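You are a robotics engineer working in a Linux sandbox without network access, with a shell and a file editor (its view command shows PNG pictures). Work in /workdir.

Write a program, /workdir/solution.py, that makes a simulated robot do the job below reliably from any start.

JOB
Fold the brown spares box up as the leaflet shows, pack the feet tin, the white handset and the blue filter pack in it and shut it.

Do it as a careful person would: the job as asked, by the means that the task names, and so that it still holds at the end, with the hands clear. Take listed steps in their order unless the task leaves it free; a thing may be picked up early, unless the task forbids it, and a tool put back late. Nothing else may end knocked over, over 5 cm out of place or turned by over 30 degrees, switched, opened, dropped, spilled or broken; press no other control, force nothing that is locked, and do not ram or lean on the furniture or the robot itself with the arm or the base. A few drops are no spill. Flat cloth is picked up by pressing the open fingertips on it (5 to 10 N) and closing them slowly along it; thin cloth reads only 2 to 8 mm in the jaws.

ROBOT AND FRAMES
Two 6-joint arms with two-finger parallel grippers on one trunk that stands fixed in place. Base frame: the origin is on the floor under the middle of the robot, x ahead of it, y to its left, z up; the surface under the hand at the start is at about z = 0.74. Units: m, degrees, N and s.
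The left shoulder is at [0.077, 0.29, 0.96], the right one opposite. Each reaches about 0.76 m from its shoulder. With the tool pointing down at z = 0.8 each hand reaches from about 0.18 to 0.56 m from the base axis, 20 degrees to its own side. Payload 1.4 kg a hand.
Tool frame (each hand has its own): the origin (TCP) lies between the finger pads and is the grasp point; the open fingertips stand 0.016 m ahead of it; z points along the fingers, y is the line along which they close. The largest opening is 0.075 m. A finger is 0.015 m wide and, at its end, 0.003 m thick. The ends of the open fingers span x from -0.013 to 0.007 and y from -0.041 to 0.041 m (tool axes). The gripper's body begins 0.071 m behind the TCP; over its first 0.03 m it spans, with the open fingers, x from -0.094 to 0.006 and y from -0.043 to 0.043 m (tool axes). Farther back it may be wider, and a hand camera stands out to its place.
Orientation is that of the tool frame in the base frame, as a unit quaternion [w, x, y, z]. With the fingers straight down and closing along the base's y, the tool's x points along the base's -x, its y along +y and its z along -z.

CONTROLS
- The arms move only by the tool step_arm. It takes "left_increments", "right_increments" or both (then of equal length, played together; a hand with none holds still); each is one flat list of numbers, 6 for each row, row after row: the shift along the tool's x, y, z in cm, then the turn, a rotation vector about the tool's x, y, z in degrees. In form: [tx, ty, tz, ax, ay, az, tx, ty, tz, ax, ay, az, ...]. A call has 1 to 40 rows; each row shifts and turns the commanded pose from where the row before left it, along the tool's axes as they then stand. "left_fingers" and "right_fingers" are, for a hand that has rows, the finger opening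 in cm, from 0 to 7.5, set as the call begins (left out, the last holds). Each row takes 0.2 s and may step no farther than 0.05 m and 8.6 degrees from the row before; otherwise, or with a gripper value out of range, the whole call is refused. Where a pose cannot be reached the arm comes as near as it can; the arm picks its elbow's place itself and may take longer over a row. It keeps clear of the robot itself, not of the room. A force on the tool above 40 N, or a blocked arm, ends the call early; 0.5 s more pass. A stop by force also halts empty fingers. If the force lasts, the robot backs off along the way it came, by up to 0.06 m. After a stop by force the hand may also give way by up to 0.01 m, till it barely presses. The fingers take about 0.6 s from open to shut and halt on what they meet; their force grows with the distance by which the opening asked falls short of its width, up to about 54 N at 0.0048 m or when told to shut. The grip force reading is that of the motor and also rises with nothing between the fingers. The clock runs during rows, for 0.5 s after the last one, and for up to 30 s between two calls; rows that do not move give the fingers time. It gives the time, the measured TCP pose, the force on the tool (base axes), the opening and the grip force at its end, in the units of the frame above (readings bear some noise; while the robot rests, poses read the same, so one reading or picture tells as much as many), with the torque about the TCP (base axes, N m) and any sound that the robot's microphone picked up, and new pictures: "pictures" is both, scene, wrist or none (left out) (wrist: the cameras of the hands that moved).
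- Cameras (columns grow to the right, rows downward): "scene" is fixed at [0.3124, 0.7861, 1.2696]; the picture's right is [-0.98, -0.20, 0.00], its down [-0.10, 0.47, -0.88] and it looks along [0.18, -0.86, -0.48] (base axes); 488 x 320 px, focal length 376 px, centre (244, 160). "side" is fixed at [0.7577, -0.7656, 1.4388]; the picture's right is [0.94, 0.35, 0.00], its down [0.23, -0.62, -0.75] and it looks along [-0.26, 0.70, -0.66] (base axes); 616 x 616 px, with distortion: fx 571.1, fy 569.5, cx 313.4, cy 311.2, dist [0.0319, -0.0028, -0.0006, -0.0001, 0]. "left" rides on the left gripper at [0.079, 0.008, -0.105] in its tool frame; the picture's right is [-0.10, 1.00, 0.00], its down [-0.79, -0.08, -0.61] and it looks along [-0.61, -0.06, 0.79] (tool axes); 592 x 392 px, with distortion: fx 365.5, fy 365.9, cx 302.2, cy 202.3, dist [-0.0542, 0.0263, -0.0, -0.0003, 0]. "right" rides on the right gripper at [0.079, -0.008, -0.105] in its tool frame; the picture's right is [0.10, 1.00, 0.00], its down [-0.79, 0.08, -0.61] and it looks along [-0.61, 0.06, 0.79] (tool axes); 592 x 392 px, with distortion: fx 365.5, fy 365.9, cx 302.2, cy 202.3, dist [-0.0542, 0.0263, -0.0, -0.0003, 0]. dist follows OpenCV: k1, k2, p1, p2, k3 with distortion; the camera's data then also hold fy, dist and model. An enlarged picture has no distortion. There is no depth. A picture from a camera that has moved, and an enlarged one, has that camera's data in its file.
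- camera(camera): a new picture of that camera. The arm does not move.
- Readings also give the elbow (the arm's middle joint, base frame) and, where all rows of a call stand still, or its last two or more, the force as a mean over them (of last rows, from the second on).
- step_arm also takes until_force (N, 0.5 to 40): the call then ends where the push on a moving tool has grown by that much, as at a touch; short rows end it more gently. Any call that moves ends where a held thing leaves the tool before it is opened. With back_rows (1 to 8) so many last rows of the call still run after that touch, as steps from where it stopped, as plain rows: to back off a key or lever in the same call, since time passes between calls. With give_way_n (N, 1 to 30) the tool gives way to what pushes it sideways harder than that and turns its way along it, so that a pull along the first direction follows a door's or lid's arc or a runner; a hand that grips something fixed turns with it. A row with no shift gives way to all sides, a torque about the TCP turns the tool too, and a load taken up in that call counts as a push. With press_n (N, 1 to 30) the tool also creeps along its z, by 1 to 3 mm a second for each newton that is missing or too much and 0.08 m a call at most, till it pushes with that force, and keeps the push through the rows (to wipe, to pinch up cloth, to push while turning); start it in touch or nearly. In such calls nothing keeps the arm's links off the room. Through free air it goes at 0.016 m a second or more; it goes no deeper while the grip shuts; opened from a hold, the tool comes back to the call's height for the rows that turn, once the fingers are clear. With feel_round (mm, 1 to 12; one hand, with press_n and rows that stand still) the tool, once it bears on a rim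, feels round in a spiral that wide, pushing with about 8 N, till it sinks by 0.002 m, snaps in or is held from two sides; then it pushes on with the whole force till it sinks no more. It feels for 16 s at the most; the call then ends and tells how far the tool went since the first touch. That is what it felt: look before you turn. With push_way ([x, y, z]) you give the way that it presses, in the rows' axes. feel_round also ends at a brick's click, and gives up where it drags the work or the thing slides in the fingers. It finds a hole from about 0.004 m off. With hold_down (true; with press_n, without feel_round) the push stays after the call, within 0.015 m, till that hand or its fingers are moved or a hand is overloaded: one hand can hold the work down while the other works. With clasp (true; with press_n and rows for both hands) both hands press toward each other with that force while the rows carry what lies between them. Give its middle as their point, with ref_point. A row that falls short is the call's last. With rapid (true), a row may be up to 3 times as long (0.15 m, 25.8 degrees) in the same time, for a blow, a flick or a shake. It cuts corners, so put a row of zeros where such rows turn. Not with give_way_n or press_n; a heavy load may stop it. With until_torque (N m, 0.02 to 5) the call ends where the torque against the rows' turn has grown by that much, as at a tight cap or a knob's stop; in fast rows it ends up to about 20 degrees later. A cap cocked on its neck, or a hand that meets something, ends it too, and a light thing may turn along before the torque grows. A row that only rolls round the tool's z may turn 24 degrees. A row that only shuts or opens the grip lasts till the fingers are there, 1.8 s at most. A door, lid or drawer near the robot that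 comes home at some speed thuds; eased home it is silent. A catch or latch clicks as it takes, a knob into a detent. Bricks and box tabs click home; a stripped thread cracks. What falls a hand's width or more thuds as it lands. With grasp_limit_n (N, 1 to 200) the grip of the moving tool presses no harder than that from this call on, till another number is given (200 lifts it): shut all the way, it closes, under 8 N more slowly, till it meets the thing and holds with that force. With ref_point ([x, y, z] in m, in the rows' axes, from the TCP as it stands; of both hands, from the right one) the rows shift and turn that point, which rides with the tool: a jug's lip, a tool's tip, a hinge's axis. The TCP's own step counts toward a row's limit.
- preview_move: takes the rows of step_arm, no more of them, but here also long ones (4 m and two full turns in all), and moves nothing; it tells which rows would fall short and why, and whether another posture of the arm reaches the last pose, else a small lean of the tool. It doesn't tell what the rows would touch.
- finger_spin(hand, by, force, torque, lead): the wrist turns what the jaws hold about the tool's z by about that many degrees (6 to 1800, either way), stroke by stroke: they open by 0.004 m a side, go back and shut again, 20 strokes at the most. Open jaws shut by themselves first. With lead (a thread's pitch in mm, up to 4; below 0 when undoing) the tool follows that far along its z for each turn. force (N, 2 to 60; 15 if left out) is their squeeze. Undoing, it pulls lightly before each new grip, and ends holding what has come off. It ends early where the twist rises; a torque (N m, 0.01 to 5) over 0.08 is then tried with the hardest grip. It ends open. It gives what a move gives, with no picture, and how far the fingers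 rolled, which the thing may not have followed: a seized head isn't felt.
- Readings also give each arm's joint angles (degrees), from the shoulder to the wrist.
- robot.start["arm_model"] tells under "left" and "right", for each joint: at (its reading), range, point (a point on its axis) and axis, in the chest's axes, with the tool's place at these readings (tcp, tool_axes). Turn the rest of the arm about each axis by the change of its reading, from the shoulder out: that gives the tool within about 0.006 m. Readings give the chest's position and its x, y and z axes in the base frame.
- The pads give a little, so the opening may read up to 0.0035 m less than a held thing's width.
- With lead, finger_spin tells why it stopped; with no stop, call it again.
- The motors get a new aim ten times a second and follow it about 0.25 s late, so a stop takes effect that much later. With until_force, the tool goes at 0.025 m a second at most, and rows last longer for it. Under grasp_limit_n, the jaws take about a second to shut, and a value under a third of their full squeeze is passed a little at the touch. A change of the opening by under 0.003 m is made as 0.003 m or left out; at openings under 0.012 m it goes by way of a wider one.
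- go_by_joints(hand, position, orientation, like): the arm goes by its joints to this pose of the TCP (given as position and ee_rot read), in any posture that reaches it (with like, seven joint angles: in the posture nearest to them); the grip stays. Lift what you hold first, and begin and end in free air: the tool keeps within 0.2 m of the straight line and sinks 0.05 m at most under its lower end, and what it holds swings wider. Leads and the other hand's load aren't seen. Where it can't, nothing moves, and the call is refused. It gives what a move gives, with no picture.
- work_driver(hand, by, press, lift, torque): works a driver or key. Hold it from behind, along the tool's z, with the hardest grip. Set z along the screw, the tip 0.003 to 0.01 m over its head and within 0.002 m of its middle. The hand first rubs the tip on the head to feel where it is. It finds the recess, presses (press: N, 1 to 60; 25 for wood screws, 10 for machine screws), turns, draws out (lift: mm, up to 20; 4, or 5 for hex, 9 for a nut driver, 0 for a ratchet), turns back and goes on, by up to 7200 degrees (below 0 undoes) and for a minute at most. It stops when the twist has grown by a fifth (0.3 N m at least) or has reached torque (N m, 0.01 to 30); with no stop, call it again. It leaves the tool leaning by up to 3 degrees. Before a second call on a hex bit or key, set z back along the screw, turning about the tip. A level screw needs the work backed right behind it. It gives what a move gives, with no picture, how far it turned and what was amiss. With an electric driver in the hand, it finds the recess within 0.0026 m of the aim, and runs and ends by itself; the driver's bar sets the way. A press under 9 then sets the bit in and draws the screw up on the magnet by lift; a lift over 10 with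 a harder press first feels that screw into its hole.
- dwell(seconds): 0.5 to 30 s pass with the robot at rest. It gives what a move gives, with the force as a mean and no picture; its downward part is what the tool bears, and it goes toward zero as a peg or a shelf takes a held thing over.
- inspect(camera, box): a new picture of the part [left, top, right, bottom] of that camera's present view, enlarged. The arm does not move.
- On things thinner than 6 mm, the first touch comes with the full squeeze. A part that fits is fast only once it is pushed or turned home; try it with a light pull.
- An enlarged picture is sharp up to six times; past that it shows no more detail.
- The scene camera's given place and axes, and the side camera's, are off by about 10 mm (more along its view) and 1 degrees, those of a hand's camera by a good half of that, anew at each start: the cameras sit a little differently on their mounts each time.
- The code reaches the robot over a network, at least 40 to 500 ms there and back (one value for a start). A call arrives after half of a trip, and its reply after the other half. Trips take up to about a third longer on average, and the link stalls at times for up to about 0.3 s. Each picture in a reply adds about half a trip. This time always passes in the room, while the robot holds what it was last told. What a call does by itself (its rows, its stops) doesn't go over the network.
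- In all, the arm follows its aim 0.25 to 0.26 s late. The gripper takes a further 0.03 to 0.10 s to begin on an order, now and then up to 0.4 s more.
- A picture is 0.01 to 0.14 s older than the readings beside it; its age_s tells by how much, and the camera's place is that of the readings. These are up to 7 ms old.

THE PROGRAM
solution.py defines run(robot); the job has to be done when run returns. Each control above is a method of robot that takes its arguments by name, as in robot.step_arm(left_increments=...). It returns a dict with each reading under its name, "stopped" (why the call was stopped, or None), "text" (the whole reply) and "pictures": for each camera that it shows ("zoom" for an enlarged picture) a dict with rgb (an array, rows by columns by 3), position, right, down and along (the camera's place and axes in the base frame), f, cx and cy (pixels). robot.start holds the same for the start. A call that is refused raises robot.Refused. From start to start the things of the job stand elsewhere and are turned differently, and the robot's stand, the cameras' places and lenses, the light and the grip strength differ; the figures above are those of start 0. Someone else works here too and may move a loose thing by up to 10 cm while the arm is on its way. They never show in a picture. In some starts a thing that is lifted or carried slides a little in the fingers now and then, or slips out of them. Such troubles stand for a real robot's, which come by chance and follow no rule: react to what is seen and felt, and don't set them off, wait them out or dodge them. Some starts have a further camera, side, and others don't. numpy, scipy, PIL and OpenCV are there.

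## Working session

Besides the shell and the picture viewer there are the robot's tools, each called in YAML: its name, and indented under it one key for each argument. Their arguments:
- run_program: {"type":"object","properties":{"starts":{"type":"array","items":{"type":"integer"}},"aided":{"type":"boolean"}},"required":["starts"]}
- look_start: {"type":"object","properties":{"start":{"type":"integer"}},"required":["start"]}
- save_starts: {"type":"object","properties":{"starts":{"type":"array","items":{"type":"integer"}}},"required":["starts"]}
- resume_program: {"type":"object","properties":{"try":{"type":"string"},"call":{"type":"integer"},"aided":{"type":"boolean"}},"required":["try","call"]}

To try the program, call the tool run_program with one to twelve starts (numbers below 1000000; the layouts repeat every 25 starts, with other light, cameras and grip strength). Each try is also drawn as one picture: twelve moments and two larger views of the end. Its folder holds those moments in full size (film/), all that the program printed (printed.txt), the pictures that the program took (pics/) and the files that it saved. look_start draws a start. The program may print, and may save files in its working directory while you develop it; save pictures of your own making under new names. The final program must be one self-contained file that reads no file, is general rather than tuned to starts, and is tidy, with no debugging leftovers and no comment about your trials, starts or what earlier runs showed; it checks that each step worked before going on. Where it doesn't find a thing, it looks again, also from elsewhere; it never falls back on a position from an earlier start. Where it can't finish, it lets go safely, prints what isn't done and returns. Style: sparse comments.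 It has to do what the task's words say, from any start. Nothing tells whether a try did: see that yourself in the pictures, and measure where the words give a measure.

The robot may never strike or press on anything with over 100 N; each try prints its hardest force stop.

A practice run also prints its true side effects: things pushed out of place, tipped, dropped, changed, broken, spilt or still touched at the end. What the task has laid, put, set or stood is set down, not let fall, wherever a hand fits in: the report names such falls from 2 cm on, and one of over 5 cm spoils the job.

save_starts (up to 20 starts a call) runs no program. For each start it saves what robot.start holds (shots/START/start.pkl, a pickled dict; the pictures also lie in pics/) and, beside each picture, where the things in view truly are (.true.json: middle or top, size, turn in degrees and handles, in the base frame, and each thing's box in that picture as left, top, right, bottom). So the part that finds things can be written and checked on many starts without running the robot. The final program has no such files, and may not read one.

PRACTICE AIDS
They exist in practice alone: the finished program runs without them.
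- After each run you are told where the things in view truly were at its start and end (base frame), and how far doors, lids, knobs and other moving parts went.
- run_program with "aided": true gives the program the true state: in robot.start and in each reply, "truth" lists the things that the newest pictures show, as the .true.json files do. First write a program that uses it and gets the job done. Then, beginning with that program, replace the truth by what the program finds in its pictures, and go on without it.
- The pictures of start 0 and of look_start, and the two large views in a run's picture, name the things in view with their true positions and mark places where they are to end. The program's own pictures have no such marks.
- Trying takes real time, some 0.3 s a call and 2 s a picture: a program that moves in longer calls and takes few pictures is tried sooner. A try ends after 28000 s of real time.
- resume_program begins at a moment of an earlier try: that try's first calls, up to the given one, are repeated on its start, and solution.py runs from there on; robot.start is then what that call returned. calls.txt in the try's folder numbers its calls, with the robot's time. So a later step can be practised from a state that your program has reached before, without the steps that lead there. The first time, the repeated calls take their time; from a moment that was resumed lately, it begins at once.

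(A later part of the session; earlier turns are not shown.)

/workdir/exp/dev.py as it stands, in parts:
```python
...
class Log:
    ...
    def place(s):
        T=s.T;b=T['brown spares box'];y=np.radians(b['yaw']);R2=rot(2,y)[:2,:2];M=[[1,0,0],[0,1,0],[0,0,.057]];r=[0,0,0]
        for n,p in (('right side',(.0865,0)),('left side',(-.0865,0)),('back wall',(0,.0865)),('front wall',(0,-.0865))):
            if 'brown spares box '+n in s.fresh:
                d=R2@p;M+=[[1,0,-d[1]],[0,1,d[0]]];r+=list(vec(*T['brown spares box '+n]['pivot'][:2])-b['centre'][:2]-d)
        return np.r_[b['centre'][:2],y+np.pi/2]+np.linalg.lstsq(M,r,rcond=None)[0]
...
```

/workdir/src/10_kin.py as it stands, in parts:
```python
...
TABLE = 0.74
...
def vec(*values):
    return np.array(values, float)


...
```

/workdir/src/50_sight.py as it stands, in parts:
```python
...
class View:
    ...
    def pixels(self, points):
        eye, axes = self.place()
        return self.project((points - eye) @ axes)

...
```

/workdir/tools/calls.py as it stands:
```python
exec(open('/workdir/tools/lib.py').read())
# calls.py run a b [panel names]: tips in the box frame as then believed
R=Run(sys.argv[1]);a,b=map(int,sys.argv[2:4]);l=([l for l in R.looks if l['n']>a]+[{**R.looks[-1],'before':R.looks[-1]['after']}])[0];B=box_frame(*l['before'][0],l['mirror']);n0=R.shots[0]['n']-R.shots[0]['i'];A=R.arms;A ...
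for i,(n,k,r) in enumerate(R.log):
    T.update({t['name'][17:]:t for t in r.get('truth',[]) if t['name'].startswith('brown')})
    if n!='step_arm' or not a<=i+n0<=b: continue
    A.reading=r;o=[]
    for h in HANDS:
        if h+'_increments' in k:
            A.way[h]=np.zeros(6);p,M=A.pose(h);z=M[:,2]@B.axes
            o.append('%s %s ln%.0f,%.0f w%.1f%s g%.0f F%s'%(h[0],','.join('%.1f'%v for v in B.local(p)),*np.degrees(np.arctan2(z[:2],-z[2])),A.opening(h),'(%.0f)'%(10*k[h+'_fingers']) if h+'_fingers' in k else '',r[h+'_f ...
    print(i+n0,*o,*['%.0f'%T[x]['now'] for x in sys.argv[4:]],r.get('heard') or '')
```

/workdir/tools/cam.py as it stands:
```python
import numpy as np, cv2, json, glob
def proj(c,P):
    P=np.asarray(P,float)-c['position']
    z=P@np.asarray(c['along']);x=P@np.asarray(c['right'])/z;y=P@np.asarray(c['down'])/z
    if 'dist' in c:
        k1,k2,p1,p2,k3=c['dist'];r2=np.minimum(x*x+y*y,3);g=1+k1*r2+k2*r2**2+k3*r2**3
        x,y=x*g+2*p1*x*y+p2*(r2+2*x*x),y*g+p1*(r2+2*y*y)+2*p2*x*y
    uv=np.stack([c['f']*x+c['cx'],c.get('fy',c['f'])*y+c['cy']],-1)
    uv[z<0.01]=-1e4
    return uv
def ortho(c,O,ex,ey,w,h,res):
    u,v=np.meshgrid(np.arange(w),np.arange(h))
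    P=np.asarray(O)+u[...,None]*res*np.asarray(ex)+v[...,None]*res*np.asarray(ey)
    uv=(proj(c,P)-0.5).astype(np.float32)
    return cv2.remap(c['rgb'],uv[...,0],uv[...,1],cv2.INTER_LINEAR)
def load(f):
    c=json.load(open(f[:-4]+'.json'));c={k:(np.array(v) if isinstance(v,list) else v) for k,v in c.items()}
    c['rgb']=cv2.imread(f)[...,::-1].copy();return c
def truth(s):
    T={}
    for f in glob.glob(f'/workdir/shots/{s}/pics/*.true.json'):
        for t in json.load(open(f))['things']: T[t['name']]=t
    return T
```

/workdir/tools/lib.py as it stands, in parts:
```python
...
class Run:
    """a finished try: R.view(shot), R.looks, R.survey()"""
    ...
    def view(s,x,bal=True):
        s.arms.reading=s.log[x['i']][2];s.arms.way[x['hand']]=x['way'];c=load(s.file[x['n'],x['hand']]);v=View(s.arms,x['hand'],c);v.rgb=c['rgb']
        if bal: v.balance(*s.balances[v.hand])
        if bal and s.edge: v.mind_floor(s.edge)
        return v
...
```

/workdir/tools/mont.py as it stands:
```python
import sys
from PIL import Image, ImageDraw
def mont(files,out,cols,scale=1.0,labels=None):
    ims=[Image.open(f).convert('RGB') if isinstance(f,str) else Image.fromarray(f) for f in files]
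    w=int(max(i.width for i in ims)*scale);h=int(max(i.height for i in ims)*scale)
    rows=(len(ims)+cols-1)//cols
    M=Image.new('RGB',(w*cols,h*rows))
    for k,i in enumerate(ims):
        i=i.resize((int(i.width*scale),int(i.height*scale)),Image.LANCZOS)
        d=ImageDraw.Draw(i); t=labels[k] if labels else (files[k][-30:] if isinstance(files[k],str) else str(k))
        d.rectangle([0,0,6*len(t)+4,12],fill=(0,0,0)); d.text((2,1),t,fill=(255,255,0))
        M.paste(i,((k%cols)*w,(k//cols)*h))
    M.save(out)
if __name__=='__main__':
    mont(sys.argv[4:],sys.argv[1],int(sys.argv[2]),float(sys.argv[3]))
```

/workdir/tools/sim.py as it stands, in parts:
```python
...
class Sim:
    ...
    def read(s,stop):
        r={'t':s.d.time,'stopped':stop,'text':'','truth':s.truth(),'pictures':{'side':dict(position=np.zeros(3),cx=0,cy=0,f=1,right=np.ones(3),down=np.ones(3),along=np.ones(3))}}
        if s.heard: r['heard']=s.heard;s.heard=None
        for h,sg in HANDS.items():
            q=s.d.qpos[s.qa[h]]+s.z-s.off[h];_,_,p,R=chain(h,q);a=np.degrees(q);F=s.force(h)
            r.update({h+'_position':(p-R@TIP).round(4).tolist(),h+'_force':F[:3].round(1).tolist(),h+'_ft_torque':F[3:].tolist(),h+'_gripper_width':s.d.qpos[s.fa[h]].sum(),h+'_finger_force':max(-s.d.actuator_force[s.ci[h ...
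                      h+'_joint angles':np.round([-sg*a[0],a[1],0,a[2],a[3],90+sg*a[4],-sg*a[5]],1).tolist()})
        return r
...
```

run_program:
  starts: [122,25,27,60,40,44,45]
  aided: true

```text
start 122: the program ran to its end; ended at 1771 s after 820 calls; force stops 1, the hardest at 40 N; side effects: none; picture: runs/063_start122/film.png
truly, at the start (base frame, m): brown spares box middle [0.397, 0.123, 0.741], turned 170.0 degrees; feet tin middle [0.353, 0.431, 0.752], turned 100.0 degrees; brown spares box inside top [0.397, 0.121, 0.743], turned 170.0 degrees; white handset middle [0.54, 0.379, 0.748], turned 109.0 degrees; blue filter pack middle [0.514, -0.229, 0.75], turned -96.0 degrees; brown spares box right lid wing middle [0.262, -0.073, 0.741], turned to 0.0 degrees (shut 90.0, open 0.0); brown spares box right back ear middle [0.271, 0.035, 0.741], turned to 0.0 degrees (shut 90.0, open 0.0); brown spares box lid middle [0.36, -0.087, 0.741], turned to -0.0 degrees (shut 90.0, open 0.0); brown spares box back wall middle [0.378, 0.015, 0.741], turned to -0.0 degrees (shut 90.0, open 0.0); brown spares box right front ear middle [0.309, 0.252, 0.741], turned to -0.0 degrees (shut 90.0, open 0.0); brown spares box lid flap middle [0.342, -0.185, 0.741], turned to 0.0 degrees (shut 90.0, open 0.0); brown spares box inner wall middle [0.425, 0.281, 0.741], turned to 0.0 degrees (shut 90.0, open 0.0); brown spares box wall top middle [0.421, 0.256, 0.741], turned to 0.0 degrees (shut 90.0, open 0.0); brown spares box front wall middle [0.416, 0.23, 0.741], turned to -0.0 degrees (shut 90.0, open 0.0); brown spares box right side middle [0.29, 0.142, 0.741], turned to -0.0 degrees (shut 90.0, open 0.0); brown spares box left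 lid wing middle [0.457, -0.107, 0.741], turned to 0.0 degrees (shut 90.0, open 0.0)
truly, at the end (base frame, m): brown spares box middle [0.42, 0.133, 0.741], turned -179.0 degrees; feet tin middle [0.447, 0.159, 0.755], turned -138.0 degrees; brown spares box inside top [0.42, 0.132, 0.743], turned -179.0 degrees; white handset middle [0.421, 0.09, 0.751], turned 90.0 degrees; blue filter pack middle [0.373, 0.162, 0.753], turned 2.0 degrees; brown spares box wall top middle [0.419, 0.217, 0.787], turned to 86.3 degrees (shut 90.0, open 0.0); brown spares box right front ear middle [0.361, 0.216, 0.764], turned to 89.6 degrees (shut 90.0, open 0.0); brown spares box front wall middle [0.419, 0.22, 0.764], turned to 89.3 degrees (shut 90.0, open 0.0); brown spares box lid flap middle [0.419, 0.208, 0.769], turned to 86.8 degrees (shut 90.0, open 0.0); brown spares box inner wall middle [0.419, 0.213, 0.765], turned to 92.8 degrees (shut 90.0, open 0.0); brown spares box left front ear middle [0.477, 0.218, 0.764], turned to 89.6 degrees (shut 90.0, open 0.0); folded orange t-shirt middle [0.433, -0.408, 0.771], turned -89.0 degrees; brown spares box lid middle [0.42, 0.126, 0.787], turned to 92.6 degrees (shut 90.0, open 0.0); folded orange t-shirt middle [0.431, -0.405, 0.75], turned -91.0 degrees; brown spares box right lid wing middle [0.338, 0.128, 0.769], turned to 87.5 degrees (shut 90.0, open 0.0); brown spares box right side middle [0.333, 0.132, 0.764], turned to 89.1 degrees (shut 90.0, open 0.0)
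truly, parts that move: brown spares box right lid wing turns from 90 (shut) to 0 (open) degrees: 0 at the start, 0 to 162 on the way, 87.5 at the end; brown spares box right back ear turns from 90 (shut) to 0 (open) degrees: 0 at the start, -33.5 to 172 on the way, 89.4 at the end; brown spares box lid turns from 90 (shut) to 0 (open) degrees: -0 at the start, -0.5 to 92.6 on the way, 92.6 at the end; brown spares box back wall turns from 90 (shut) to 0 (open) degrees: -0 at the start, -0.1 to 90.6 on the way, 87.1 at the end; brown spares box right front ear turns from 90 (shut) to 0 (open) degrees: -0 at the start, -33.1 to 172 on the way, 89.6 at the end; brown spares box lid flap turns from 90 (shut) to 0 (open) degrees: 0 at the start, 0 to 113.4 on the way, 86.8 at the end; brown spares box inner wall turns from 90 (shut) to 0 (open) degrees: 0 at the start, -0.1 to 110.2 on the way, 92.8 at the end; brown spares box wall top turns from 90 (shut) to 0 (open) degrees: 0 at the start, 0 to 97.6 on the way, 86.3 at the end

start 25: the program ran to its end; ended at 1598 s after 810 calls; force stops 1, the hardest at 42 N; side effects: none; picture: runs/063_start25/film.png
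truly, at the start (base frame, m): brown spares box middle [0.451, -0.047, 0.742], turned -158.0 degrees; feet tin middle [0.399, 0.304, 0.752], turned -49.0 degrees; brown spares box inside top [0.451, -0.048, 0.744], turned -158.0 degrees; white handset middle [0.643, 0.059, 0.748], turned 117.0 degrees; blue filter pack middle [0.663, -0.431, 0.75], turned -158.0 degrees; brown spares box right side middle [0.349, -0.088, 0.742], turned to 0.1 degrees (shut 90.0, open 0.0); brown spares box inner wall middle [0.391, 0.102, 0.742], turned to -0.0 degrees (shut 90.0, open 0.0); brown spares box wall top middle [0.4, 0.079, 0.742], turned to -0.0 degrees (shut 90.0, open 0.0); brown spares box right front ear middle [0.308, 0.016, 0.742], turned to 0.0 degrees (shut 90.0, open 0.0); brown spares box front wall middle [0.41, 0.055, 0.742], turned to -0.0 degrees (shut 90.0, open 0.0); brown spares box right back ear middle [0.39, -0.188, 0.742], turned to -0.0 degrees (shut 90.0, open 0.0); brown spares box back wall middle [0.492, -0.148, 0.742], turned to 0.0 degrees (shut 90.0, open 0.0); brown spares box left front ear middle [0.51, 0.098, 0.743], turned to -0.0 degrees (shut 90.0, open 0.0); brown spares box right lid wing middle [0.44, -0.285, 0.742], turned to 0.0 degrees (shut 90.0, open 0.0); brown spares box lid middle [0.531, -0.245, 0.742], turned to -0.0 degrees (shut 90.0, open 0.0); brown spares box left side middle [0.552, -0.006, 0.743], turned to -0.0 degrees (shut 90.0, open 0.0)
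truly, at the end (base frame, m): brown spares box middle [0.372, 0.097, 0.741], turned 179.0 degrees; feet tin middle [0.398, 0.119, 0.755], turned 1.0 degrees; brown spares box inside top [0.372, 0.095, 0.743], turned 179.0 degrees; white handset middle [0.376, 0.052, 0.751], turned 89.0 degrees; blue filter pack middle [0.327, 0.13, 0.753], turned 0.0 degrees; brown spares box wall top middle [0.373, 0.18, 0.787], turned to 86.7 degrees (shut 90.0, open 0.0); brown spares box front wall middle [0.373, 0.183, 0.764], turned to 89.3 degrees (shut 90.0, open 0.0); brown spares box lid flap middle [0.373, 0.172, 0.769], turned to 86.9 degrees (shut 90.0, open 0.0); brown spares box inner wall middle [0.373, 0.176, 0.765], turned to 92.4 degrees (shut 90.0, open 0.0); brown spares box left front ear middle [0.431, 0.179, 0.764], turned to 89.6 degrees (shut 90.0, open 0.0); brown spares box lid middle [0.372, 0.089, 0.787], turned to 92.5 degrees (shut 90.0, open 0.0); brown spares box right lid wing middle [0.289, 0.094, 0.77], turned to 89.1 degrees (shut 90.0, open 0.0); brown spares box right side middle [0.285, 0.098, 0.764], turned to 89.1 degrees (shut 90.0, open 0.0); brown spares box left lid wing middle [0.454, 0.091, 0.77], turned to 87.5 degrees (shut 90.0, open 0.0); brown spares box back wall middle [0.37, 0.009, 0.764], turned to 87.1 degrees (shut 90.0, open 0.0); brown spares box left side middle [0.459, 0.095, 0.764], turned to 89.1 degrees (shut 90.0, open 0.0)
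truly, parts that move: brown spares box right side turns from 90 (shut) to 0 (open) degrees: 0.1 at the start, 0.1 to 155.5 on the way, 89.1 at the end; brown spares box inner wall turns from 90 (shut) to 0 (open) degrees: -0 at the start, -0.1 to 109.7 on the way, 92.4 at the end; brown spares box wall top turns from 90 (shut) to 0 (open) degrees: -0 at the start, -0 to 97.2 on the way, 86.7 at the end; brown spares box right front ear turns from 90 (shut) to 0 (open) degrees: 0 at the start, -50.5 to 172 on the way, 89.6 at the end; brown spares box front wall turns from 90 (shut) to 0 (open) degrees: -0 at the start, -0.1 to 90.5 on the way, 89.3 at the end; brown spares box right back ear turns from 90 (shut) to 0 (open) degrees: -0 at the start, -50.9 to 172 on the way, 89.3 at the end; brown spares box back wall turns from 90 (shut) to 0 (open) degrees: 0 at the start, -0.1 to 90.6 on the way, 87.1 at the end; brown spares box left front ear turns from 90 (shut) to 0 (open) degrees: -0 at the start, -16.5 to 166.1 on the way, 89.6 at the end

start 27: the program ran to its end; ended at 326 s after 136 calls; force stops 1, the hardest at 40 N; side effects: none; picture: runs/063_start27/film.png
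truly, at the start (base frame, m): brown spares box middle [0.486, -0.096, 0.743], turned -153.0 degrees; feet tin middle [0.347, 0.265, 0.752], turned -26.0 degrees; brown spares box inside top [0.487, -0.098, 0.744], turned -153.0 degrees; white handset middle [0.562, 0.229, 0.748], turned -47.0 degrees; blue filter pack middle [0.683, -0.515, 0.75], turned -149.0 degrees; brown spares box right side middle [0.389, -0.146, 0.742], turned to 0.1 degrees (shut 90.0, open 0.0); brown spares box inner wall middle [0.413, 0.047, 0.742], turned to -0.0 degrees (shut 90.0, open 0.0); brown spares box wall top middle [0.424, 0.024, 0.743], turned to -0.0 degrees (shut 90.0, open 0.0); brown spares box right front ear middle [0.338, -0.046, 0.742], turned to 0.1 degrees (shut 90.0, open 0.0); brown spares box right back ear middle [0.438, -0.243, 0.742], turned to -0.0 degrees (shut 90.0, open 0.0); brown spares box front wall middle [0.436, 0.001, 0.743], turned to -0.0 degrees (shut 90.0, open 0.0); brown spares box back wall middle [0.536, -0.194, 0.743], turned to 0.0 degrees (shut 90.0, open 0.0); brown spares box left front ear middle [0.532, 0.053, 0.744], turned to -0.0 degrees (shut 90.0, open 0.0); brown spares box right lid wing middle [0.496, -0.334, 0.742], turned to -0.0 degrees (shut 90.0, open 0.0); brown spares box left side middle [0.583, -0.047, 0.744], turned to 0.0 degrees (shut 90.0, open 0.0); brown spares box lid middle [0.583, -0.286, 0.743], turned to -0.3 degrees (shut 90.0, open 0.0)
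truly, at the end (base frame, m): brown spares box middle [0.41, -0.041, 0.742], turned -168.0 degrees; feet tin middle [0.347, 0.265, 0.752], turned -26.0 degrees; brown spares box inside top [0.411, -0.043, 0.744], turned -168.0 degrees; white handset middle [0.562, 0.229, 0.748], turned -47.0 degrees; blue filter pack middle [0.683, -0.515, 0.75], turned -149.0 degrees; brown spares box back wall middle [0.434, -0.148, 0.743], turned to -0.8 degrees (shut 90.0, open 0.0); brown spares box left back ear middle [0.54, -0.124, 0.745], turned to 0.8 degrees (shut 90.0, open 0.0); brown spares box lid middle [0.456, -0.249, 0.742], turned to -0.2 degrees (shut 90.0, open 0.0); brown spares box left lid wing middle [0.554, -0.231, 0.743], turned to 1.0 degrees (shut 90.0, open 0.0); brown spares box left side middle [0.517, -0.018, 0.743], turned to 1.8 degrees (shut 90.0, open 0.0); brown spares box right back ear middle [0.327, -0.171, 0.744], turned to 0.0 degrees (shut 90.0, open 0.0); brown spares box right lid wing middle [0.36, -0.274, 0.742], turned to 0.1 degrees (shut 90.0, open 0.0); orange t-shirt middle [0.673, -0.151, 0.763], its own corners (two of the hem, then the upper outer ends) [[0.612, -0.189, 0.741], [0.685, -0.167, 0.741], [0.783, -0.229, 0.741], [0.566, -0.084, 0.741]], the middle of its top edge [0.764, -0.138, 0.743], 25% lying open; brown spares box right side middle [0.304, -0.064, 0.743], turned to 0.6 degrees (shut 90.0, open 0.0); brown spares box lid flap middle [0.477, -0.347, 0.742], turned to 0.0 degrees (shut 90.0, open 0.0); brown spares box front wall middle [0.387, 0.066, 0.742], turned to 0.6 degrees (shut 90.0, open 0.0)
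truly, parts that move: brown spares box right side turns from 90 (shut) to 0 (open) degrees: 0.1 at the start, 0.1 to 0.6 on the way, 0.6 at the end; brown spares box inner wall turns from 90 (shut) to 0 (open) degrees: -0 at the start, -0 to -0 on the way, -0 at the end; brown spares box wall top turns from 90 (shut) to 0 (open) degrees: -0 at the start, -0 to 0.3 on the way, 0.3 at the end; brown spares box right front ear turns from 90 (shut) to 0 (open) degrees: 0.1 at the start, 0.1 to 0.8 on the way, 0.7 at the end; brown spares box right back ear turns from 90 (shut) to 0 (open) degrees: -0 at the start, -0 to -0 on the way, 0 at the end; brown spares box front wall turns from 90 (shut) to 0 (open) degrees: -0 at the start, -0 to 0.8 on the way, 0.6 at the end; brown spares box back wall turns from 90 (shut) to 0 (open) degrees: 0 at the start, -1.2 to 1.2 on the way, -0.8 at the end; brown spares box left front ear turns from 90 (shut) to 0 (open) degrees: -0 at the start, -0 to 0.8 on the way, 0.7 at the end

start 60: the program ran to its end; ended at 890 s after 442 calls; force stops 2, the hardest at 40 N; side effects: none; picture: runs/063_start60/film.png
truly, at the start (base frame, m): brown spares box middle [0.336, -0.061, 0.742], turned 8.0 degrees; feet tin middle [0.223, 0.359, 0.752], turned -129.0 degrees; brown spares box inside top [0.336, -0.06, 0.744], turned 8.0 degrees; white handset middle [0.418, 0.329, 0.748], turned 151.0 degrees; blue filter pack middle [0.644, -0.32, 0.75], turned 79.0 degrees; brown spares box lid flap middle [0.293, 0.248, 0.742], turned to -0.0 degrees (shut 90.0, open 0.0); brown spares box left side middle [0.228, -0.076, 0.742], turned to 0.0 degrees (shut 90.0, open 0.0); brown spares box lid middle [0.307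, 0.15, 0.742], turned to -0.0 degrees (shut 90.0, open 0.0); brown spares box right lid wing middle [0.405, 0.166, 0.743], turned to -0.0 degrees (shut 90.0, open 0.0); brown spares box left front ear middle [0.244, -0.187, 0.742], turned to -0.0 degrees (shut 90.0, open 0.0); brown spares box front wall middle [0.351, -0.17, 0.742], turned to -0.0 degrees (shut 90.0, open 0.0); brown spares box left lid wing middle [0.208, 0.139, 0.742], turned to 0.0 degrees (shut 90.0, open 0.0); brown spares box wall top middle [0.355, -0.195, 0.742], turned to -0.0 degrees (shut 90.0, open 0.0); brown spares box left back ear middle [0.213, 0.031, 0.742], turned to 0.0 degrees (shut 90.0, open 0.0); brown spares box inner wall middle [0.358, -0.221, 0.742], turned to -0.0 degrees (shut 90.0, open 0.0); brown spares box back wall middle [0.321, 0.047, 0.742], turned to -0.0 degrees (shut 90.0, open 0.0)
truly, at the end (base frame, m): brown spares box middle [0.39, -0.095, 0.742], turned 0.0 degrees; feet tin middle [0.223, 0.359, 0.752], turned -129.0 degrees; brown spares box inside top [0.39, -0.093, 0.743], turned 0.0 degrees; white handset middle [0.418, 0.329, 0.748], turned 151.0 degrees; blue filter pack middle [0.644, -0.32, 0.75], turned 79.0 degrees; brown spares box lid flap middle [0.391, 0.218, 0.742], turned to 0.2 degrees (shut 90.0, open 0.0); brown spares box inner wall middle [0.389, -0.255, 0.746], turned to 5.2 degrees (shut 90.0, open 0.0); brown spares box left front ear middle [0.321, -0.178, 0.773], turned to 90.2 degrees (shut 90.0, open 0.0); folded orange t-shirt middle [0.285, -0.421, 0.771], turned -95.0 degrees; brown spares box wall top middle [0.389, -0.23, 0.742], turned to 4.7 degrees (shut 90.0, open 0.0); brown spares box front wall middle [0.389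, -0.204, 0.742], turned to -0.2 degrees (shut 90.0, open 0.0); folded orange t-shirt middle [0.283, -0.422, 0.75], turned -97.0 degrees; brown spares box right front ear middle [0.454, -0.179, 0.771], turned to 88.0 degrees (shut 90.0, open 0.0); brown spares box lid middle [0.39, 0.119, 0.741], turned to 0.0 degrees (shut 90.0, open 0.0); brown spares box left lid wing middle [0.291, 0.122, 0.742], turned to 0.2 degrees (shut 90.0, open 0.0); brown spares box right lid wing middle [0.49, 0.121, 0.742], turned to 0.6 degrees (shut 90.0, open 0.0)
truly, parts that move: brown spares box lid flap turns from 90 (shut) to 0 (open) degrees: -0 at the start, -0 to 0.2 on the way, 0.2 at the end; brown spares box left side turns from 90 (shut) to 0 (open) degrees: 0 at the start, 0 to 148.1 on the way, 67.8 at the end; brown spares box lid turns from 90 (shut) to 0 (open) degrees: -0 at the start, -0.1 to 0.1 on the way, 0 at the end; brown spares box right lid wing turns from 90 (shut) to 0 (open) degrees: -0 at the start, -0 to 0.6 on the way, 0.6 at the end; brown spares box left front ear turns from 90 (shut) to 0 (open) degrees: -0 at the start, -25.9 to 172 on the way, 90.2 at the end; brown spares box front wall turns from 90 (shut) to 0 (open) degrees: -0 at the start, -0.2 to 0.2 on the way, -0.2 at the end; brown spares box left lid wing turns from 90 (shut) to 0 (open) degrees: 0 at the start, 0 to 0.3 on the way, 0.2 at the end; brown spares box wall top turns from 90 (shut) to 0 (open) degrees: -0 at the start, -0 to 23.8 on the way, 4.7 at the end

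start 40: the program ran to its end; ended at 2225 s after 1099 calls; force stops 1, the hardest at 43 N; side effects: none; picture: runs/063_start40/film.png
truly, at the start (base frame, m): brown spares box middle [0.435, -0.009, 0.741], turned 177.0 degrees; feet tin middle [0.398, 0.29, 0.752], turned 73.0 degrees; brown spares box inside top [0.434, -0.011, 0.743], turned 177.0 degrees; white handset middle [0.517, 0.375, 0.748], turned 100.0 degrees; blue filter pack middle [0.634, -0.351, 0.75], turned -37.0 degrees; brown spares box right front ear middle [0.331, 0.108, 0.741], turned to -0.0 degrees (shut 90.0, open 0.0); brown spares box inner wall middle [0.443, 0.152, 0.741], turned to 0.0 degrees (shut 90.0, open 0.0); folded orange t-shirt middle [0.383, -0.458, 0.771], turned -89.0 degrees; brown spares box wall top middle [0.441, 0.126, 0.741], turned to 0.0 degrees (shut 90.0, open 0.0); brown spares box front wall middle [0.44, 0.1, 0.741], turned to -0.0 degrees (shut 90.0, open 0.0); folded orange t-shirt middle [0.381, -0.455, 0.75], turned -91.0 degrees; brown spares box right side middle [0.326, -0.003, 0.741], turned to 0.0 degrees (shut 90.0, open 0.0); brown spares box lid flap middle [0.419, -0.321, 0.741], turned to 0.0 degrees (shut 90.0, open 0.0); brown spares box left front ear middle [0.549, 0.097, 0.741], turned to -0.0 degrees (shut 90.0, open 0.0); brown spares box right lid wing middle [0.324, -0.22, 0.741], turned to 0.0 degrees (shut 90.0, open 0.0); brown spares box left side middle [0.544, -0.014, 0.741], turned to 0.0 degrees (shut 90.0, open 0.0)
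truly, at the end (base frame, m): brown spares box middle [0.387, 0.099, 0.741], turned 174.0 degrees; feet tin middle [0.418, 0.119, 0.755], turned 43.0 degrees; brown spares box inside top [0.387, 0.098, 0.743], turned 174.0 degrees; white handset middle [0.381, 0.049, 0.751], turned 84.0 degrees; blue filter pack middle [0.347, 0.133, 0.753], turned -5.0 degrees; brown spares box wall top middle [0.395, 0.183, 0.787], turned to 90.1 degrees (shut 90.0, open 0.0); brown spares box right front ear middle [0.337, 0.188, 0.764], turned to 89.6 degrees (shut 90.0, open 0.0); brown spares box front wall middle [0.396, 0.186, 0.764], turned to 89.3 degrees (shut 90.0, open 0.0); brown spares box lid flap middle [0.394, 0.174, 0.769], turned to 86.8 degrees (shut 90.0, open 0.0); brown spares box inner wall middle [0.395, 0.179, 0.764], turned to 89.0 degrees (shut 90.0, open 0.0); brown spares box left front ear middle [0.453, 0.177, 0.764], turned to 89.6 degrees (shut 90.0, open 0.0); brown spares box lid middle [0.386, 0.092, 0.787], turned to 92.6 degrees (shut 90.0, open 0.0); brown spares box right lid wing middle [0.304, 0.104, 0.769], turned to 87.5 degrees (shut 90.0, open 0.0); brown spares box right side middle [0.3, 0.108, 0.764], turned to 89.2 degrees (shut 90.0, open 0.0); folded orange t-shirt middle [0.383, -0.458, 0.771], turned -89.0 degrees; folded orange t-shirt middle [0.381, -0.455, 0.75], turned -91.0 degrees
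truly, parts that move: brown spares box right front ear turns from 90 (shut) to 0 (open) degrees: -0 at the start, -47.2 to 172 on the way, 89.6 at the end; brown spares box inner wall turns from 90 (shut) to 0 (open) degrees: 0 at the start, -0.1 to 109.6 on the way, 89 at the end; brown spares box wall top turns from 90 (shut) to 0 (open) degrees: 0 at the start, 0 to 98.1 on the way, 90.1 at the end; brown spares box front wall turns from 90 (shut) to 0 (open) degrees: -0 at the start, -0.1 to 90.5 on the way, 89.3 at the end; brown spares box right side turns from 90 (shut) to 0 (open) degrees: 0 at the start, 0 to 154.5 on the way, 89.2 at the end; brown spares box lid flap turns from 90 (shut) to 0 (open) degrees: 0 at the start, 0 to 113.1 on the way, 86.8 at the end; brown spares box left front ear turns from 90 (shut) to 0 (open) degrees: -0 at the start, -54.6 to 168.4 on the way, 89.6 at the end; brown spares box right lid wing turns from 90 (shut) to 0 (open) degrees: 0 at the start, 0 to 157.3 on the way, 87.5 at the end

start 44: the program ran to its end; ended at 1660 s after 763 calls; force stops 2, the hardest at 50 N; side effects: none; picture: runs/063_start44/film.png
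truly, at the start (base frame, m): brown spares box middle [0.454, 0.121, 0.741], turned -159.0 degrees; feet tin middle [0.391, 0.432, 0.752], turned 167.0 degrees; brown spares box inside top [0.454, 0.119, 0.743], turned -159.0 degrees; white handset middle [0.526, 0.434, 0.748], turned -26.0 degrees; blue filter pack middle [0.663, -0.268, 0.75], turned 69.0 degrees; brown spares box right back ear middle [0.391, -0.02, 0.741], turned to 0.0 degrees (shut 90.0, open 0.0); brown spares box right side middle [0.352, 0.082, 0.741], turned to 0.0 degrees (shut 90.0, open 0.0); brown spares box inner wall middle [0.396, 0.271, 0.741], turned to 0.0 degrees (shut 90.0, open 0.0); brown spares box wall top middle [0.405, 0.247, 0.741], turned to 0.0 degrees (shut 90.0, open 0.0); brown spares box right front ear middle [0.312, 0.186, 0.741], turned to -0.0 degrees (shut 90.0, open 0.0); brown spares box front wall middle [0.414, 0.223, 0.741], turned to -0.0 degrees (shut 90.0, open 0.0); brown spares box right lid wing middle [0.439, -0.117, 0.741], turned to 0.0 degrees (shut 90.0, open 0.0); brown spares box back wall middle [0.493, 0.019, 0.741], turned to -0.0 degrees (shut 90.0, open 0.0); brown spares box left front ear middle [0.515, 0.264, 0.741], turned to -0.0 degrees (shut 90.0, open 0.0); brown spares box lid middle [0.53, -0.078, 0.741], turned to -0.0 degrees (shut 90.0, open 0.0); brown spares box left side middle [0.556, 0.16, 0.741], turned to 0.0 degrees (shut 90.0, open 0.0)
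truly, at the end (base frame, m): brown spares box middle [0.407, 0.097, 0.741], turned -179.0 degrees; feet tin middle [0.391, 0.432, 0.752], turned 167.0 degrees; brown spares box inside top [0.407, 0.096, 0.743], turned -179.0 degrees; white handset middle [0.526, 0.434, 0.748], turned -26.0 degrees; blue filter pack middle [0.663, -0.268, 0.75], turned 69.0 degrees; brown spares box lid flap middle [0.414, -0.214, 0.747], turned to 18.0 degrees (shut 90.0, open 0.0); brown spares box lid middle [0.411, -0.116, 0.741], turned to -0.0 degrees (shut 90.0, open 0.0); brown spares box left lid wing middle [0.494, -0.117, 0.759], turned to 88.8 degrees (shut 90.0, open 0.0); brown spares box right lid wing middle [0.328, -0.121, 0.759], turned to 85.9 degrees (shut 90.0, open 0.0); folded orange t-shirt middle [0.433, -0.358, 0.771], turned -89.0 degrees; folded orange t-shirt middle [0.431, -0.355, 0.75], turned -91.0 degrees; brown spares box wall top middle [0.405, 0.181, 0.787], turned to 89.1 degrees (shut 90.0, open 0.0); brown spares box back wall middle [0.409, -0.012, 0.741], turned to -0.0 degrees (shut 90.0, open 0.0); brown spares box front wall middle [0.405, 0.184, 0.764], turned to 89.3 degrees (shut 90.0, open 0.0); brown spares box right front ear middle [0.347, 0.179, 0.764], turned to 89.6 degrees (shut 90.0, open 0.0); brown spares box inner wall middle [0.405, 0.177, 0.764], turned to 90.0 degrees (shut 90.0, open 0.0)
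truly, parts that move: brown spares box right back ear turns from 90 (shut) to 0 (open) degrees: 0 at the start, -33.4 to 172 on the way, 89.7 at the end; brown spares box right side turns from 90 (shut) to 0 (open) degrees: 0 at the start, 0 to 150.4 on the way, 89.1 at the end; brown spares box inner wall turns from 90 (shut) to 0 (open) degrees: 0 at the start, -0.1 to 108.9 on the way, 90 at the end; brown spares box wall top turns from 90 (shut) to 0 (open) degrees: 0 at the start, 0 to 97.7 on the way, 89.1 at the end; brown spares box right front ear turns from 90 (shut) to 0 (open) degrees: -0 at the start, -33 to 172 on the way, 89.6 at the end; brown spares box front wall turns from 90 (shut) to 0 (open) degrees: -0 at the start, -0.1 to 90.5 on the way, 89.3 at the end; brown spares box right lid wing turns from 90 (shut) to 0 (open) degrees: 0 at the start, 0 to 163.1 on the way, 85.9 at the end; brown spares box back wall turns from 90 (shut) to 0 (open) degrees: -0 at the start, -0.2 to 0.6 on the way, -0 at the end

start 45: the program ran to its end; ended at 478 s after 204 calls; force stops 0; side effects: sb remote is still touched; picture: runs/063_start45/film.png
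truly, at the start (base frame, m): brown spares box middle [0.316, -0.091, 0.742], turned 16.0 degrees; feet tin middle [0.254, 0.312, 0.752], turned 23.0 degrees; brown spares box inside top [0.316, -0.089, 0.743], turned 16.0 degrees; white handset middle [0.418, 0.247, 0.748], turned -100.0 degrees; blue filter pack middle [0.63, -0.354, 0.75], turned 41.0 degrees; brown spares box right lid wing middle [0.353, 0.144, 0.742], turned to -0.0 degrees (shut 90.0, open 0.0); brown spares box lid middle [0.258, 0.114, 0.742], turned to 0.0 degrees (shut 90.0, open 0.0); brown spares box lid flap middle [0.231, 0.21, 0.742], turned to -0.0 degrees (shut 90.0, open 0.0); brown spares box back wall middle [0.287, 0.014, 0.742], turned to 0.0 degrees (shut 90.0, open 0.0); brown spares box right back ear middle [0.392, 0.043, 0.742], turned to 0.0 degrees (shut 90.0, open 0.0); brown spares box left lid wing middle [0.162, 0.09, 0.741], turned to 0.0 degrees (shut 90.0, open 0.0); brown spares box left side middle [0.211, -0.121, 0.742], turned to 0.0 degrees (shut 90.0, open 0.0); brown spares box left back ear middle [0.182, -0.016, 0.742], turned to 0.0 degrees (shut 90.0, open 0.0); brown spares box left front ear middle [0.242, -0.228, 0.742], turned to -0.0 degrees (shut 90.0, open 0.0); brown spares box right side middle [0.421, -0.061, 0.742], turned to 0.0 degrees (shut 90.0, open 0.0); brown spares box front wall middle [0.346, -0.196, 0.742], turned to -0.0 degrees (shut 90.0, open 0.0)
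truly, at the end (base frame, m): brown spares box middle [0.264, -0.109, 0.742], turned 21.0 degrees; feet tin middle [0.254, 0.312, 0.752], turned 23.0 degrees; brown spares box inside top [0.263, -0.107, 0.743], turned 21.0 degrees; white handset middle [0.418, 0.247, 0.749], turned -100.0 degrees; blue filter pack middle [0.63, -0.354, 0.75], turned 41.0 degrees; brown spares box right lid wing middle [0.28, 0.129, 0.742], turned to 0.0 degrees (shut 90.0, open 0.0); brown spares box inner wall middle [0.321, -0.259, 0.742], turned to -0.2 degrees (shut 90.0, open 0.0); brown spares box wall top middle [0.312, -0.235, 0.742], turned to 0.2 degrees (shut 90.0, open 0.0); brown spares box right back ear middle [0.324, 0.03, 0.753], turned to 0.2 degrees (shut 90.0, open 0.0); brown spares box front wall middle [0.303, -0.211, 0.742], turned to 0.2 degrees (shut 90.0, open 0.0); brown spares box left front ear middle [0.202, -0.252, 0.742], turned to 0.1 degrees (shut 90.0, open 0.0); brown spares box right front ear middle [0.402, -0.176, 0.754], turned to 1.2 degrees (shut 90.0, open 0.0); folded orange t-shirt middle [0.283, -0.508, 0.771], turned -89.0 degrees; leaflet middle [0.67, 0.168, 0.873], turned -94.0 degrees; folded orange t-shirt middle [0.281, -0.505, 0.75], turned -91.0 degrees; brown spares box lid flap middle [0.153, 0.184, 0.742], turned to 0.0 degrees (shut 90.0, open 0.0)
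truly, parts that move: brown spares box right lid wing turns from 90 (shut) to 0 (open) degrees: -0 at the start, -0 to -0 on the way, 0 at the end; brown spares box lid turns from 90 (shut) to 0 (open) degrees: 0 at the start, 0 to 0 on the way, -0 at the end; brown spares box lid flap turns from 90 (shut) to 0 (open) degrees: -0 at the start, -0 to -0 on the way, 0 at the end; brown spares box back wall turns from 90 (shut) to 0 (open) degrees: 0 at the start, 0 to 0 on the way, 0 at the end; brown spares box right back ear turns from 90 (shut) to 0 (open) degrees: 0 at the start, 0 to 0.2 on the way, 0.2 at the end; brown spares box left lid wing turns from 90 (shut) to 0 (open) degrees: 0 at the start, 0 to 0 on the way, 0 at the end; brown spares box left side turns from 90 (shut) to 0 (open) degrees: 0 at the start, 0 to 0.1 on the way, 0.1 at the end; brown spares box left back ear turns from 90 (shut) to 0 (open) degrees: 0 at the start, 0 to 0.3 on the way, 0.3 at the end
```

```bash
cd /workdir; cp old/solution_062.py solution.py; for s in 27 45; do echo "--- $s"; cut -c1-200 runs/063_start$s/out.txt; done; for s in 25 40 44 60; do echo "--- $s"; sed -n '1,/== free/p' runs/063_start$s/out.txt | cut -c1-200; grep -E "^==|FAILED|^end" runs/063_start$s/out.txt | cut -c1-40| tr '\n' ' '; echo; done; echo "--- 122"; sed -n '/== creased/,$p' runs/063_start122/out.txt | cut -c1-200
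```

```text
--- 27
found 485,-99,-63.1 agree 0.99 486,-96,-63.0 edge 0.271 tin=345,264,154 hand=561,229,44 pack=680,-518,122
== survey 15 1min
15 draw_out 435,-69,-68.8 PIN 664,-176,1 > at=460,-76,-65.7   
33 draw_out 410,-56,-71.5 PIN 637,-164,1 > at=437,-63,-66.3  ORAN-9+4 
50 draw_out 387,-43,-72.0 PIN 622,-149,1 FIRM > at=434,-67,-75.4  ORAN-16+5 
   STOP [('draw_out', 1359)] +80  the force on the tool passed its limit at 40 N (the
70 draw_out 384,-37,-81.1 PIN 610,-125,1 FIRM > at=423,-62,-75.6  ORAN-22+8 
95 draw_out 373,-32,-81.3 PIN 598,-116,1 FIRM > at=417,-50,-75.7  ORAN-28+13 
115 draw_out 367,-20,-81.5 PIN 592,-107,1 FIRM > at=408,-43,-77.7  ORAN-33+18 
FAILED the box is caught in cloth
end 15:16 16:12 136 cpu 26 at=409,-44,-77.8 front=1 back=-1 sN=1 eNf=1 sF=2 wF=1 eFf=1 eFb=1
--- 45
found 314,-92,105.6 agree 0.98 316,-91,106.1 edge 0.142 tin=252,311,21 hand=418,245,-10 pack=628,-356,132
== survey 15 1min
15 draw_out 284,-102,99.9 PIN 487,-164,1 > at=302,-106,109.3   
35 draw_out 272,-96,103.5 PIN 478,-164,1 > at=293,-101,111.7   
  plan draw_out left x=-14 y=-12 heading=-67 lean=0 pin_heading=-7 pin_lean=0 40 press=21 room=-6
drawing the box out: left hand out of reach, approached as far as the arm can: row 13 (row 13: the arm would meet the other arm; short by 0.033 m and 2.0 degrees)
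54 draw_out 263,-91,106.0 PIN 484,-164,1 FIRM > at=295,-100,112.3   
76 draw_out 275,-120,106.5 PIN 487,-161,1 FIRM > at=290,-118,116.1   
  plan draw_out right x=-2 y=-139 heading=70 lean=6 pin_heading=-70 pin_lean=35 40 press=21 room=-6
98 draw_out 260,-108,110.4 PIN 484,-164,1 FIRM > at=282,-111,115.9  ORAN-7+2 
121 draw_out 262,-111,110.1 PIN 478,-164,1 FIRM > at=255,-111,110.1   
== free 144 60min
  plan pinch right -90 y=-39 pitch=12 room=6
144 raising > at=258,-111,110.3 sF=8   
  plan pinch right -90 y=-40 pitch=11 room=7
161 raising > at=261,-110,110.6 sF=15   
181 raising > at=262,-110,110.6 sF=32   
FAILED REAL TIME LIMIT
end 15:15 16:17 204 cpu 35 at=261,-110,110.5 sF=31 eFf=1
--- 25
found 462,-46,-67.7 agree 0.98 451,-47,-68.0 edge 0.283 tin=408,306,130 hand=654,61,-153 pack=676,-428,112
== survey 15 1min
15 draw_out 412,-16,-73.4 PIN 655,-161,1 > at=442,-33,-66.6   
33 draw_out 402,-3,-72.3 PIN 658,-164,1 FIRM > at=391,4,-69.4   
== free 53 21min
== survey 15 1min == free 53 21min == sides 215 26min == ears 295 29min == front 495 37min == creased 686 43min == packed 757 46min == shut 810 49min end 15:16 16:04 810 cpu 123 at=382,97,-9 
--- 40
found 434,-9,-92.7 agree 0.99 435,-9,-93.2 edge 0.223 tin=396,291,74 hand=514,375,-170 pack=636,-350,54
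== survey 15 1min
15 draw_out 394,21,-89.8 PIN 580,-77,1 > at=409,9,-90.4   
== free 32 7min
== survey 15 1min == free 32 7min == sides 288 16min == ears 368 20min == front 627 30min == creased 986 42min == packed 1046 45min == shut 1099 48min end 15:15 16:04 1099 cpu 144 at=385,99,- 
--- 44
found 441,117,-69.4 agree 0.99 454,121,-69.0 edge 0.262 tin=382,431,165 hand=518,433,63 pack=649,-272,159
== survey 15 1min
15 draw_out 391,97,-75.1 PIN 643,-29,1 > at=396,99,-61.6   
   STOP [('draw_out', 1361)] +39  the force on the tool passed its limit at 40 N (the
32 draw_out 376,99,-67.3 PIN 616,-17,1 > at=397,97,-61.4   
53 draw_out 377,97,-67.1 PIN 622,-8,1 FIRM > at=394,99,-64.7  ORAN-8-5 
75 draw_out 374,99,-70.4 PIN 613,-23,1 FIRM > at=331,92,-64.0   agree 0.99/8
== free 98 35min
== survey 15 1min == free 98 35min == sides 299 43min == ears 395 48min == front 581 56min FAILED REAL TIME LIMIT end 15:15 16:17 763 cpu 106 at=394,94,-8 
--- 60
found 328,-69,96.9 agree 0.99 336,-61,98.0 edge 0.136 tin=390,-566,148!223,353,-130 hand=416,318,-120 pack=630,-333,168
== survey 15 1min
15 draw_out 288,-79,91.1 PIN 478,-62,1 > at=319,-79,100.5   
   STOP [('draw_out', 1359)] +45  the force on the tool passed its limit at 40 N (the
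35 draw_out 289,-99,94.8 PIN 478,-68,1 FIRM > at=319,-95,107.2   
  plan draw_out right x=-7 y=-107 heading=4 lean=0 pin_heading=-32 pin_lean=21 press=21 room=-2
61 draw_out 279,-75,101.5 PIN 478,-71,1 FIRM > at=318,-65,96.4   
   STOP [('draw_out', 1359)] +94  the force on the tool passed its limit at 40 N (the
84 draw_out 288,-95,90.6 PIN 478,-68,1 FIRM > at=304,-93,96.1   
== free 109 37min
== survey 15 1min == free 109 37min == sides 308 53min == ears 388 59min FAILED REAL TIME LIMIT end 15:16 16:18 442 cpu 67 at=381,-104,8 
--- 122
== creased 662 27min
642 folding > at=417,117,-87.9   
668 fetch > at=416,117,-87.8  tin=446,143,-178 
packing the white handset: the fingers do not pass the white handset
708 fetch > at=416,118,-87.9   
729 hand=572,448,-162
729 fetch >   hand=418,75,-178 
749 fetch > at=415,118,-87.8  pack=374,143,-88!368,145,93 
== packed 767 31min
767 raise_back_wall > at=415,117,-87.8 eNb=90 eFb=92   
767 raise_back_wall > at=413,119,-89.4 back=18 lid=8 flap=51 !back=24 !lid=-0 !flap=55 pack=365,143,93 
790 shut_lid > at=415,132,-89.5 back=88 lid=89 flap=66 !flap=87 tin=445,159,45 hand=416,88,-178 pack=367,157,93 
== shut 820 34min
end 15:15 15:50 820 cpu 127 at=414,132,-89.3 front=89 ridge=86 inner=93 back=87 lid=93 flap=87 sN=89 wN=88 eNf=90 eNb=89 sF=89 wF=88 eFf=90 eFb=89
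```

```bash
cd /workdir; cat tools/show.py; sed -i 's/^    print(i+n0,\*o/    if not o: continue\n    print(i+n0,*o/' tools/calls.py; python3 tools/calls.py 063.27 50 68 | cut -c1-150;  python3 tools/calls.py 063.27 70 82 | cut -c1-150; python3 tools/calls.py 063.27 95 108 | cut -c1-150; ls runs/063_start27/pics | tr '\n' ' ' | cut -c1-900
```

```text
exec(open('/workdir/tools/lib.py').read())
# show.py run scale call call ... : looks with believed (green) and true (blue) outline
R=Run(sys.argv[1]);k=float(sys.argv[2]);ims=[];L=[]
for n in sys.argv[3:]:
    n,_,w=n.partition(':');l=[l for l in R.looks if l['n']>int(n)][0];R.arms.cal=dict(l['cal'])
    for i,x in enumerate(l['shots']):
        if w and str(i) not in w: continue
        v=R.view(x);b=Box();b.mirror=l['mirror'];b.place,b.angles=l['after'];ims.append(overlay(v,b,k));L.append('%d %s %.2f'%(x['n'],x['hand'],b.agreement([v])))
mont(ims,'view/a.png',min(len(ims),int(2.7/k)),1,L)
50 r -54.4,172.5,178.5 ln-10,1 w74.9(75) g0 F4,1,-1 
51 r -158.4,164.9,101.6 ln-28,-20 w40.1(40) g0 F1,-0,1 
52 r -158.5,160.2,16.1 ln-28,-21 w40.1 g0 F-0,-0,2 
53 r -162.6,160.8,8.9 ln-29,-21 w40.1 g0 F1,1,2 
54 r -159.7,161.9,5.7 ln-29,-21 w40.1 g0 F-2,-1,2 
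55 r -158.5,161.5,4.4 ln-29,-21 w3.4(0) g15 F-0,0,1 
56 r -156.4,162.4,-1.8 ln-28,-21 w3.4 g16 F2,-1,14 
57 l 13.9,36.7,88.3 ln10,18 w60.0(60) g0 F2,-6,-0 
58 l 14.5,36.4,12.3 ln10,18 w60.0 g0 F-0,1,1 
59 l 16.7,36.4,-3.0 ln11,18 w60.0 g0 F0,0,29 
60 l 66.8,5.2,-4.1 ln16,21 w59.5 g0 F-10,10,23 
61 l 52.4,6.8,106.5 ln13,20 w60.0 g0 F1,-0,-1 
62 r -160.4,160.4,2.8 ln-29,-21 w3.1 g15 F3,-1,2 
63 r -160.5,160.9,3.0 ln-29,-21 w33.1(33) g0 F3,-0,-1 
64 r -152.7,174.7,98.3 ln-30,-21 w33.1 g0 F-0,-0,0 
65 l -48.7,-130.3,187.4 ln-1,2 w74.9(75) g0 F0,1,-2 r 111.1,150.0,194.2 ln-0,-0 w74.9(75) g0 F-2,-0,1 
66 l -40.6,-219.4,190.4 ln0,-0 w74.9(75) g0 F-1,3,1 r 152.2,304.7,191.5 ln0,0 w74.9(75) g0 F-3,1,0 
70 r -69.1,146.0,179.0 ln-9,-1 w74.9(75) g0 F5,1,-2 
71 r -177.3,110.0,102.4 ln-27,-20 w39.8(40) g0 F0,0,0 
72 r -179.5,108.0,15.1 ln-27,-20 w39.8 g0 F-0,0,2 
73 r -184.2,108.2,7.7 ln-28,-20 w39.8 g0 F-1,-0,2 
74 r -181.9,108.3,6.7 ln-27,-20 w39.8 g0 F2,0,2 
75 r -181.4,108.9,6.2 ln-27,-20 w4.3(0) g52 F2,0,1 
76 r -179.6,109.9,-1.1 ln-27,-20 w4.3 g52 F2,-0,15 
77 l -12.1,2.0,88.6 ln0,0 w60.0(60) g0 F2,-3,1 
78 l -9.2,-1.9,14.9 ln1,-1 w60.0 g0 F-0,0,1 
79 l -8.2,-3.1,-2.9 ln1,-0 w59.8 g0 F2,-4,26 
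80 l 7.5,-18.5,2.0 ln1,1 w59.8 g0 F-1,0,4 
81 l 6.7,-17.6,2.6 ln1,1 w60.0 g0 F-2,-1,3 
82 l 6.4,-17.1,2.9 ln1,1 w74.9(75) g0 F-0,-1,0 
95 r -64.9,124.9,180.5 ln-7,-1 w74.9(75) g0 F2,1,-1 
96 r -176.1,110.4,98.2 ln-22,-9 w40.1(40) g0 F6,1,-1 
97 r -180.5,105.9,15.3 ln-23,-10 w40.1 g0 F-1,1,1 
98 r -183.7,105.3,8.6 ln-24,-10 w40.1 g0 F-1,0,1 
99 r -182.1,108.0,6.7 ln-24,-10 w40.1 g0 F-1,0,2 
100 r -181.0,108.5,5.8 ln-23,-10 w4.3(0) g52 F1,0,0 
101 r -177.6,107.2,-0.7 ln-23,-10 w4.3 g51 F0,-0,12 
102 l -3.5,-52.9,93.1 ln1,-1 w60.0(60) g0 F3,-3,-1 
103 l -2.7,-51.2,13.9 ln1,-1 w60.0 g0 F-1,0,1 
104 l -2.3,-51.6,-2.0 ln2,-0 w59.8 g0 F-1,-2,25 
105 l 18.4,-74.3,-0.0 ln-2,4 w58.6 g0 F-11,14,23 
106 l 25.4,-90.2,105.3 ln0,1 w60.0 g0 F1,-0,-1 
107 r -179.1,106.3,2.1 ln-23,-10 w4.3 g52 F1,-0,3 
108 r -179.0,105.9,2.0 ln-23,-10 w34.3(34) g0 F-0,1,-0 
000_left.json 000_left.png 000_right.json 000_right.png 000_scene.json 000_scene.png 000_side.json 000_side.png 003_left.json 003_left.png 003_right.json 003_right.png 004_left.json 004_left.png 004_right.json 004_right.png 006_left.json 006_left.png 006_right.json 006_right.png 007_left.json 007_left.png 007_right.json 007_right.png 009_left.json 009_left.png 009_right.json 009_right.png 010_left.json 010_left.png 010_right.json 010_right.png 012_left.json 012_left.png 012_right.json 012_right.png 013_left.json 013_left.png 013_right.json 013_right.png 015_left.json 015_left.png 015_right.json 015_right.png 016_left.json 016_left.png 016_right.json 016_right.png 018_left.json 018_left.png 018_right.json 018_right.png 019_left.json 019_left.png 019_right.json 019_right.png 021_left.json 021_left.png 021_right.json 021_right.png 038_left.json 038_left.png 038_right.json 038_right.png 040_
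```

```bash
cd /workdir; cat > /tmp/z.py <<'E'
exec(open('/workdir/tools/lib.py').read())
# z.py run x y half : close views of a spot from the last view of each look
R=Run(sys.argv[1]);x,y,half=map(float,sys.argv[2:5]);ims=[];L=[]
want=[int(a) for a in sys.argv[5:]]
for s in R.shots:
    if want and s['n'] not in want: continue
    v=R.view(s);c=v.pixels(vec(x,y,TABLE)[None])[0];d=np.linalg.norm(v.place()[0]-vec(x,y,TABLE));r=half*365/d
    if not(20<c[0]<572 and 20<c[1]<330) or d>.42: continue
    M=np.float32([[150/r,0,150-c[0]*150/r],[0,150/r,150-c[1]*150/r]]);ims.append(cv2.warpAffine(v.rgb,M,(300,300),flags=cv2.INTER_CUBIC));L.append('%d %s %.2f'%(s['n'],s['hand'],d))
mont(ims,'view/a.png',6,1,L)
E
python3 /tmp/z.py 063.27 .59 -.13 .09
```

```text
(no output)
```

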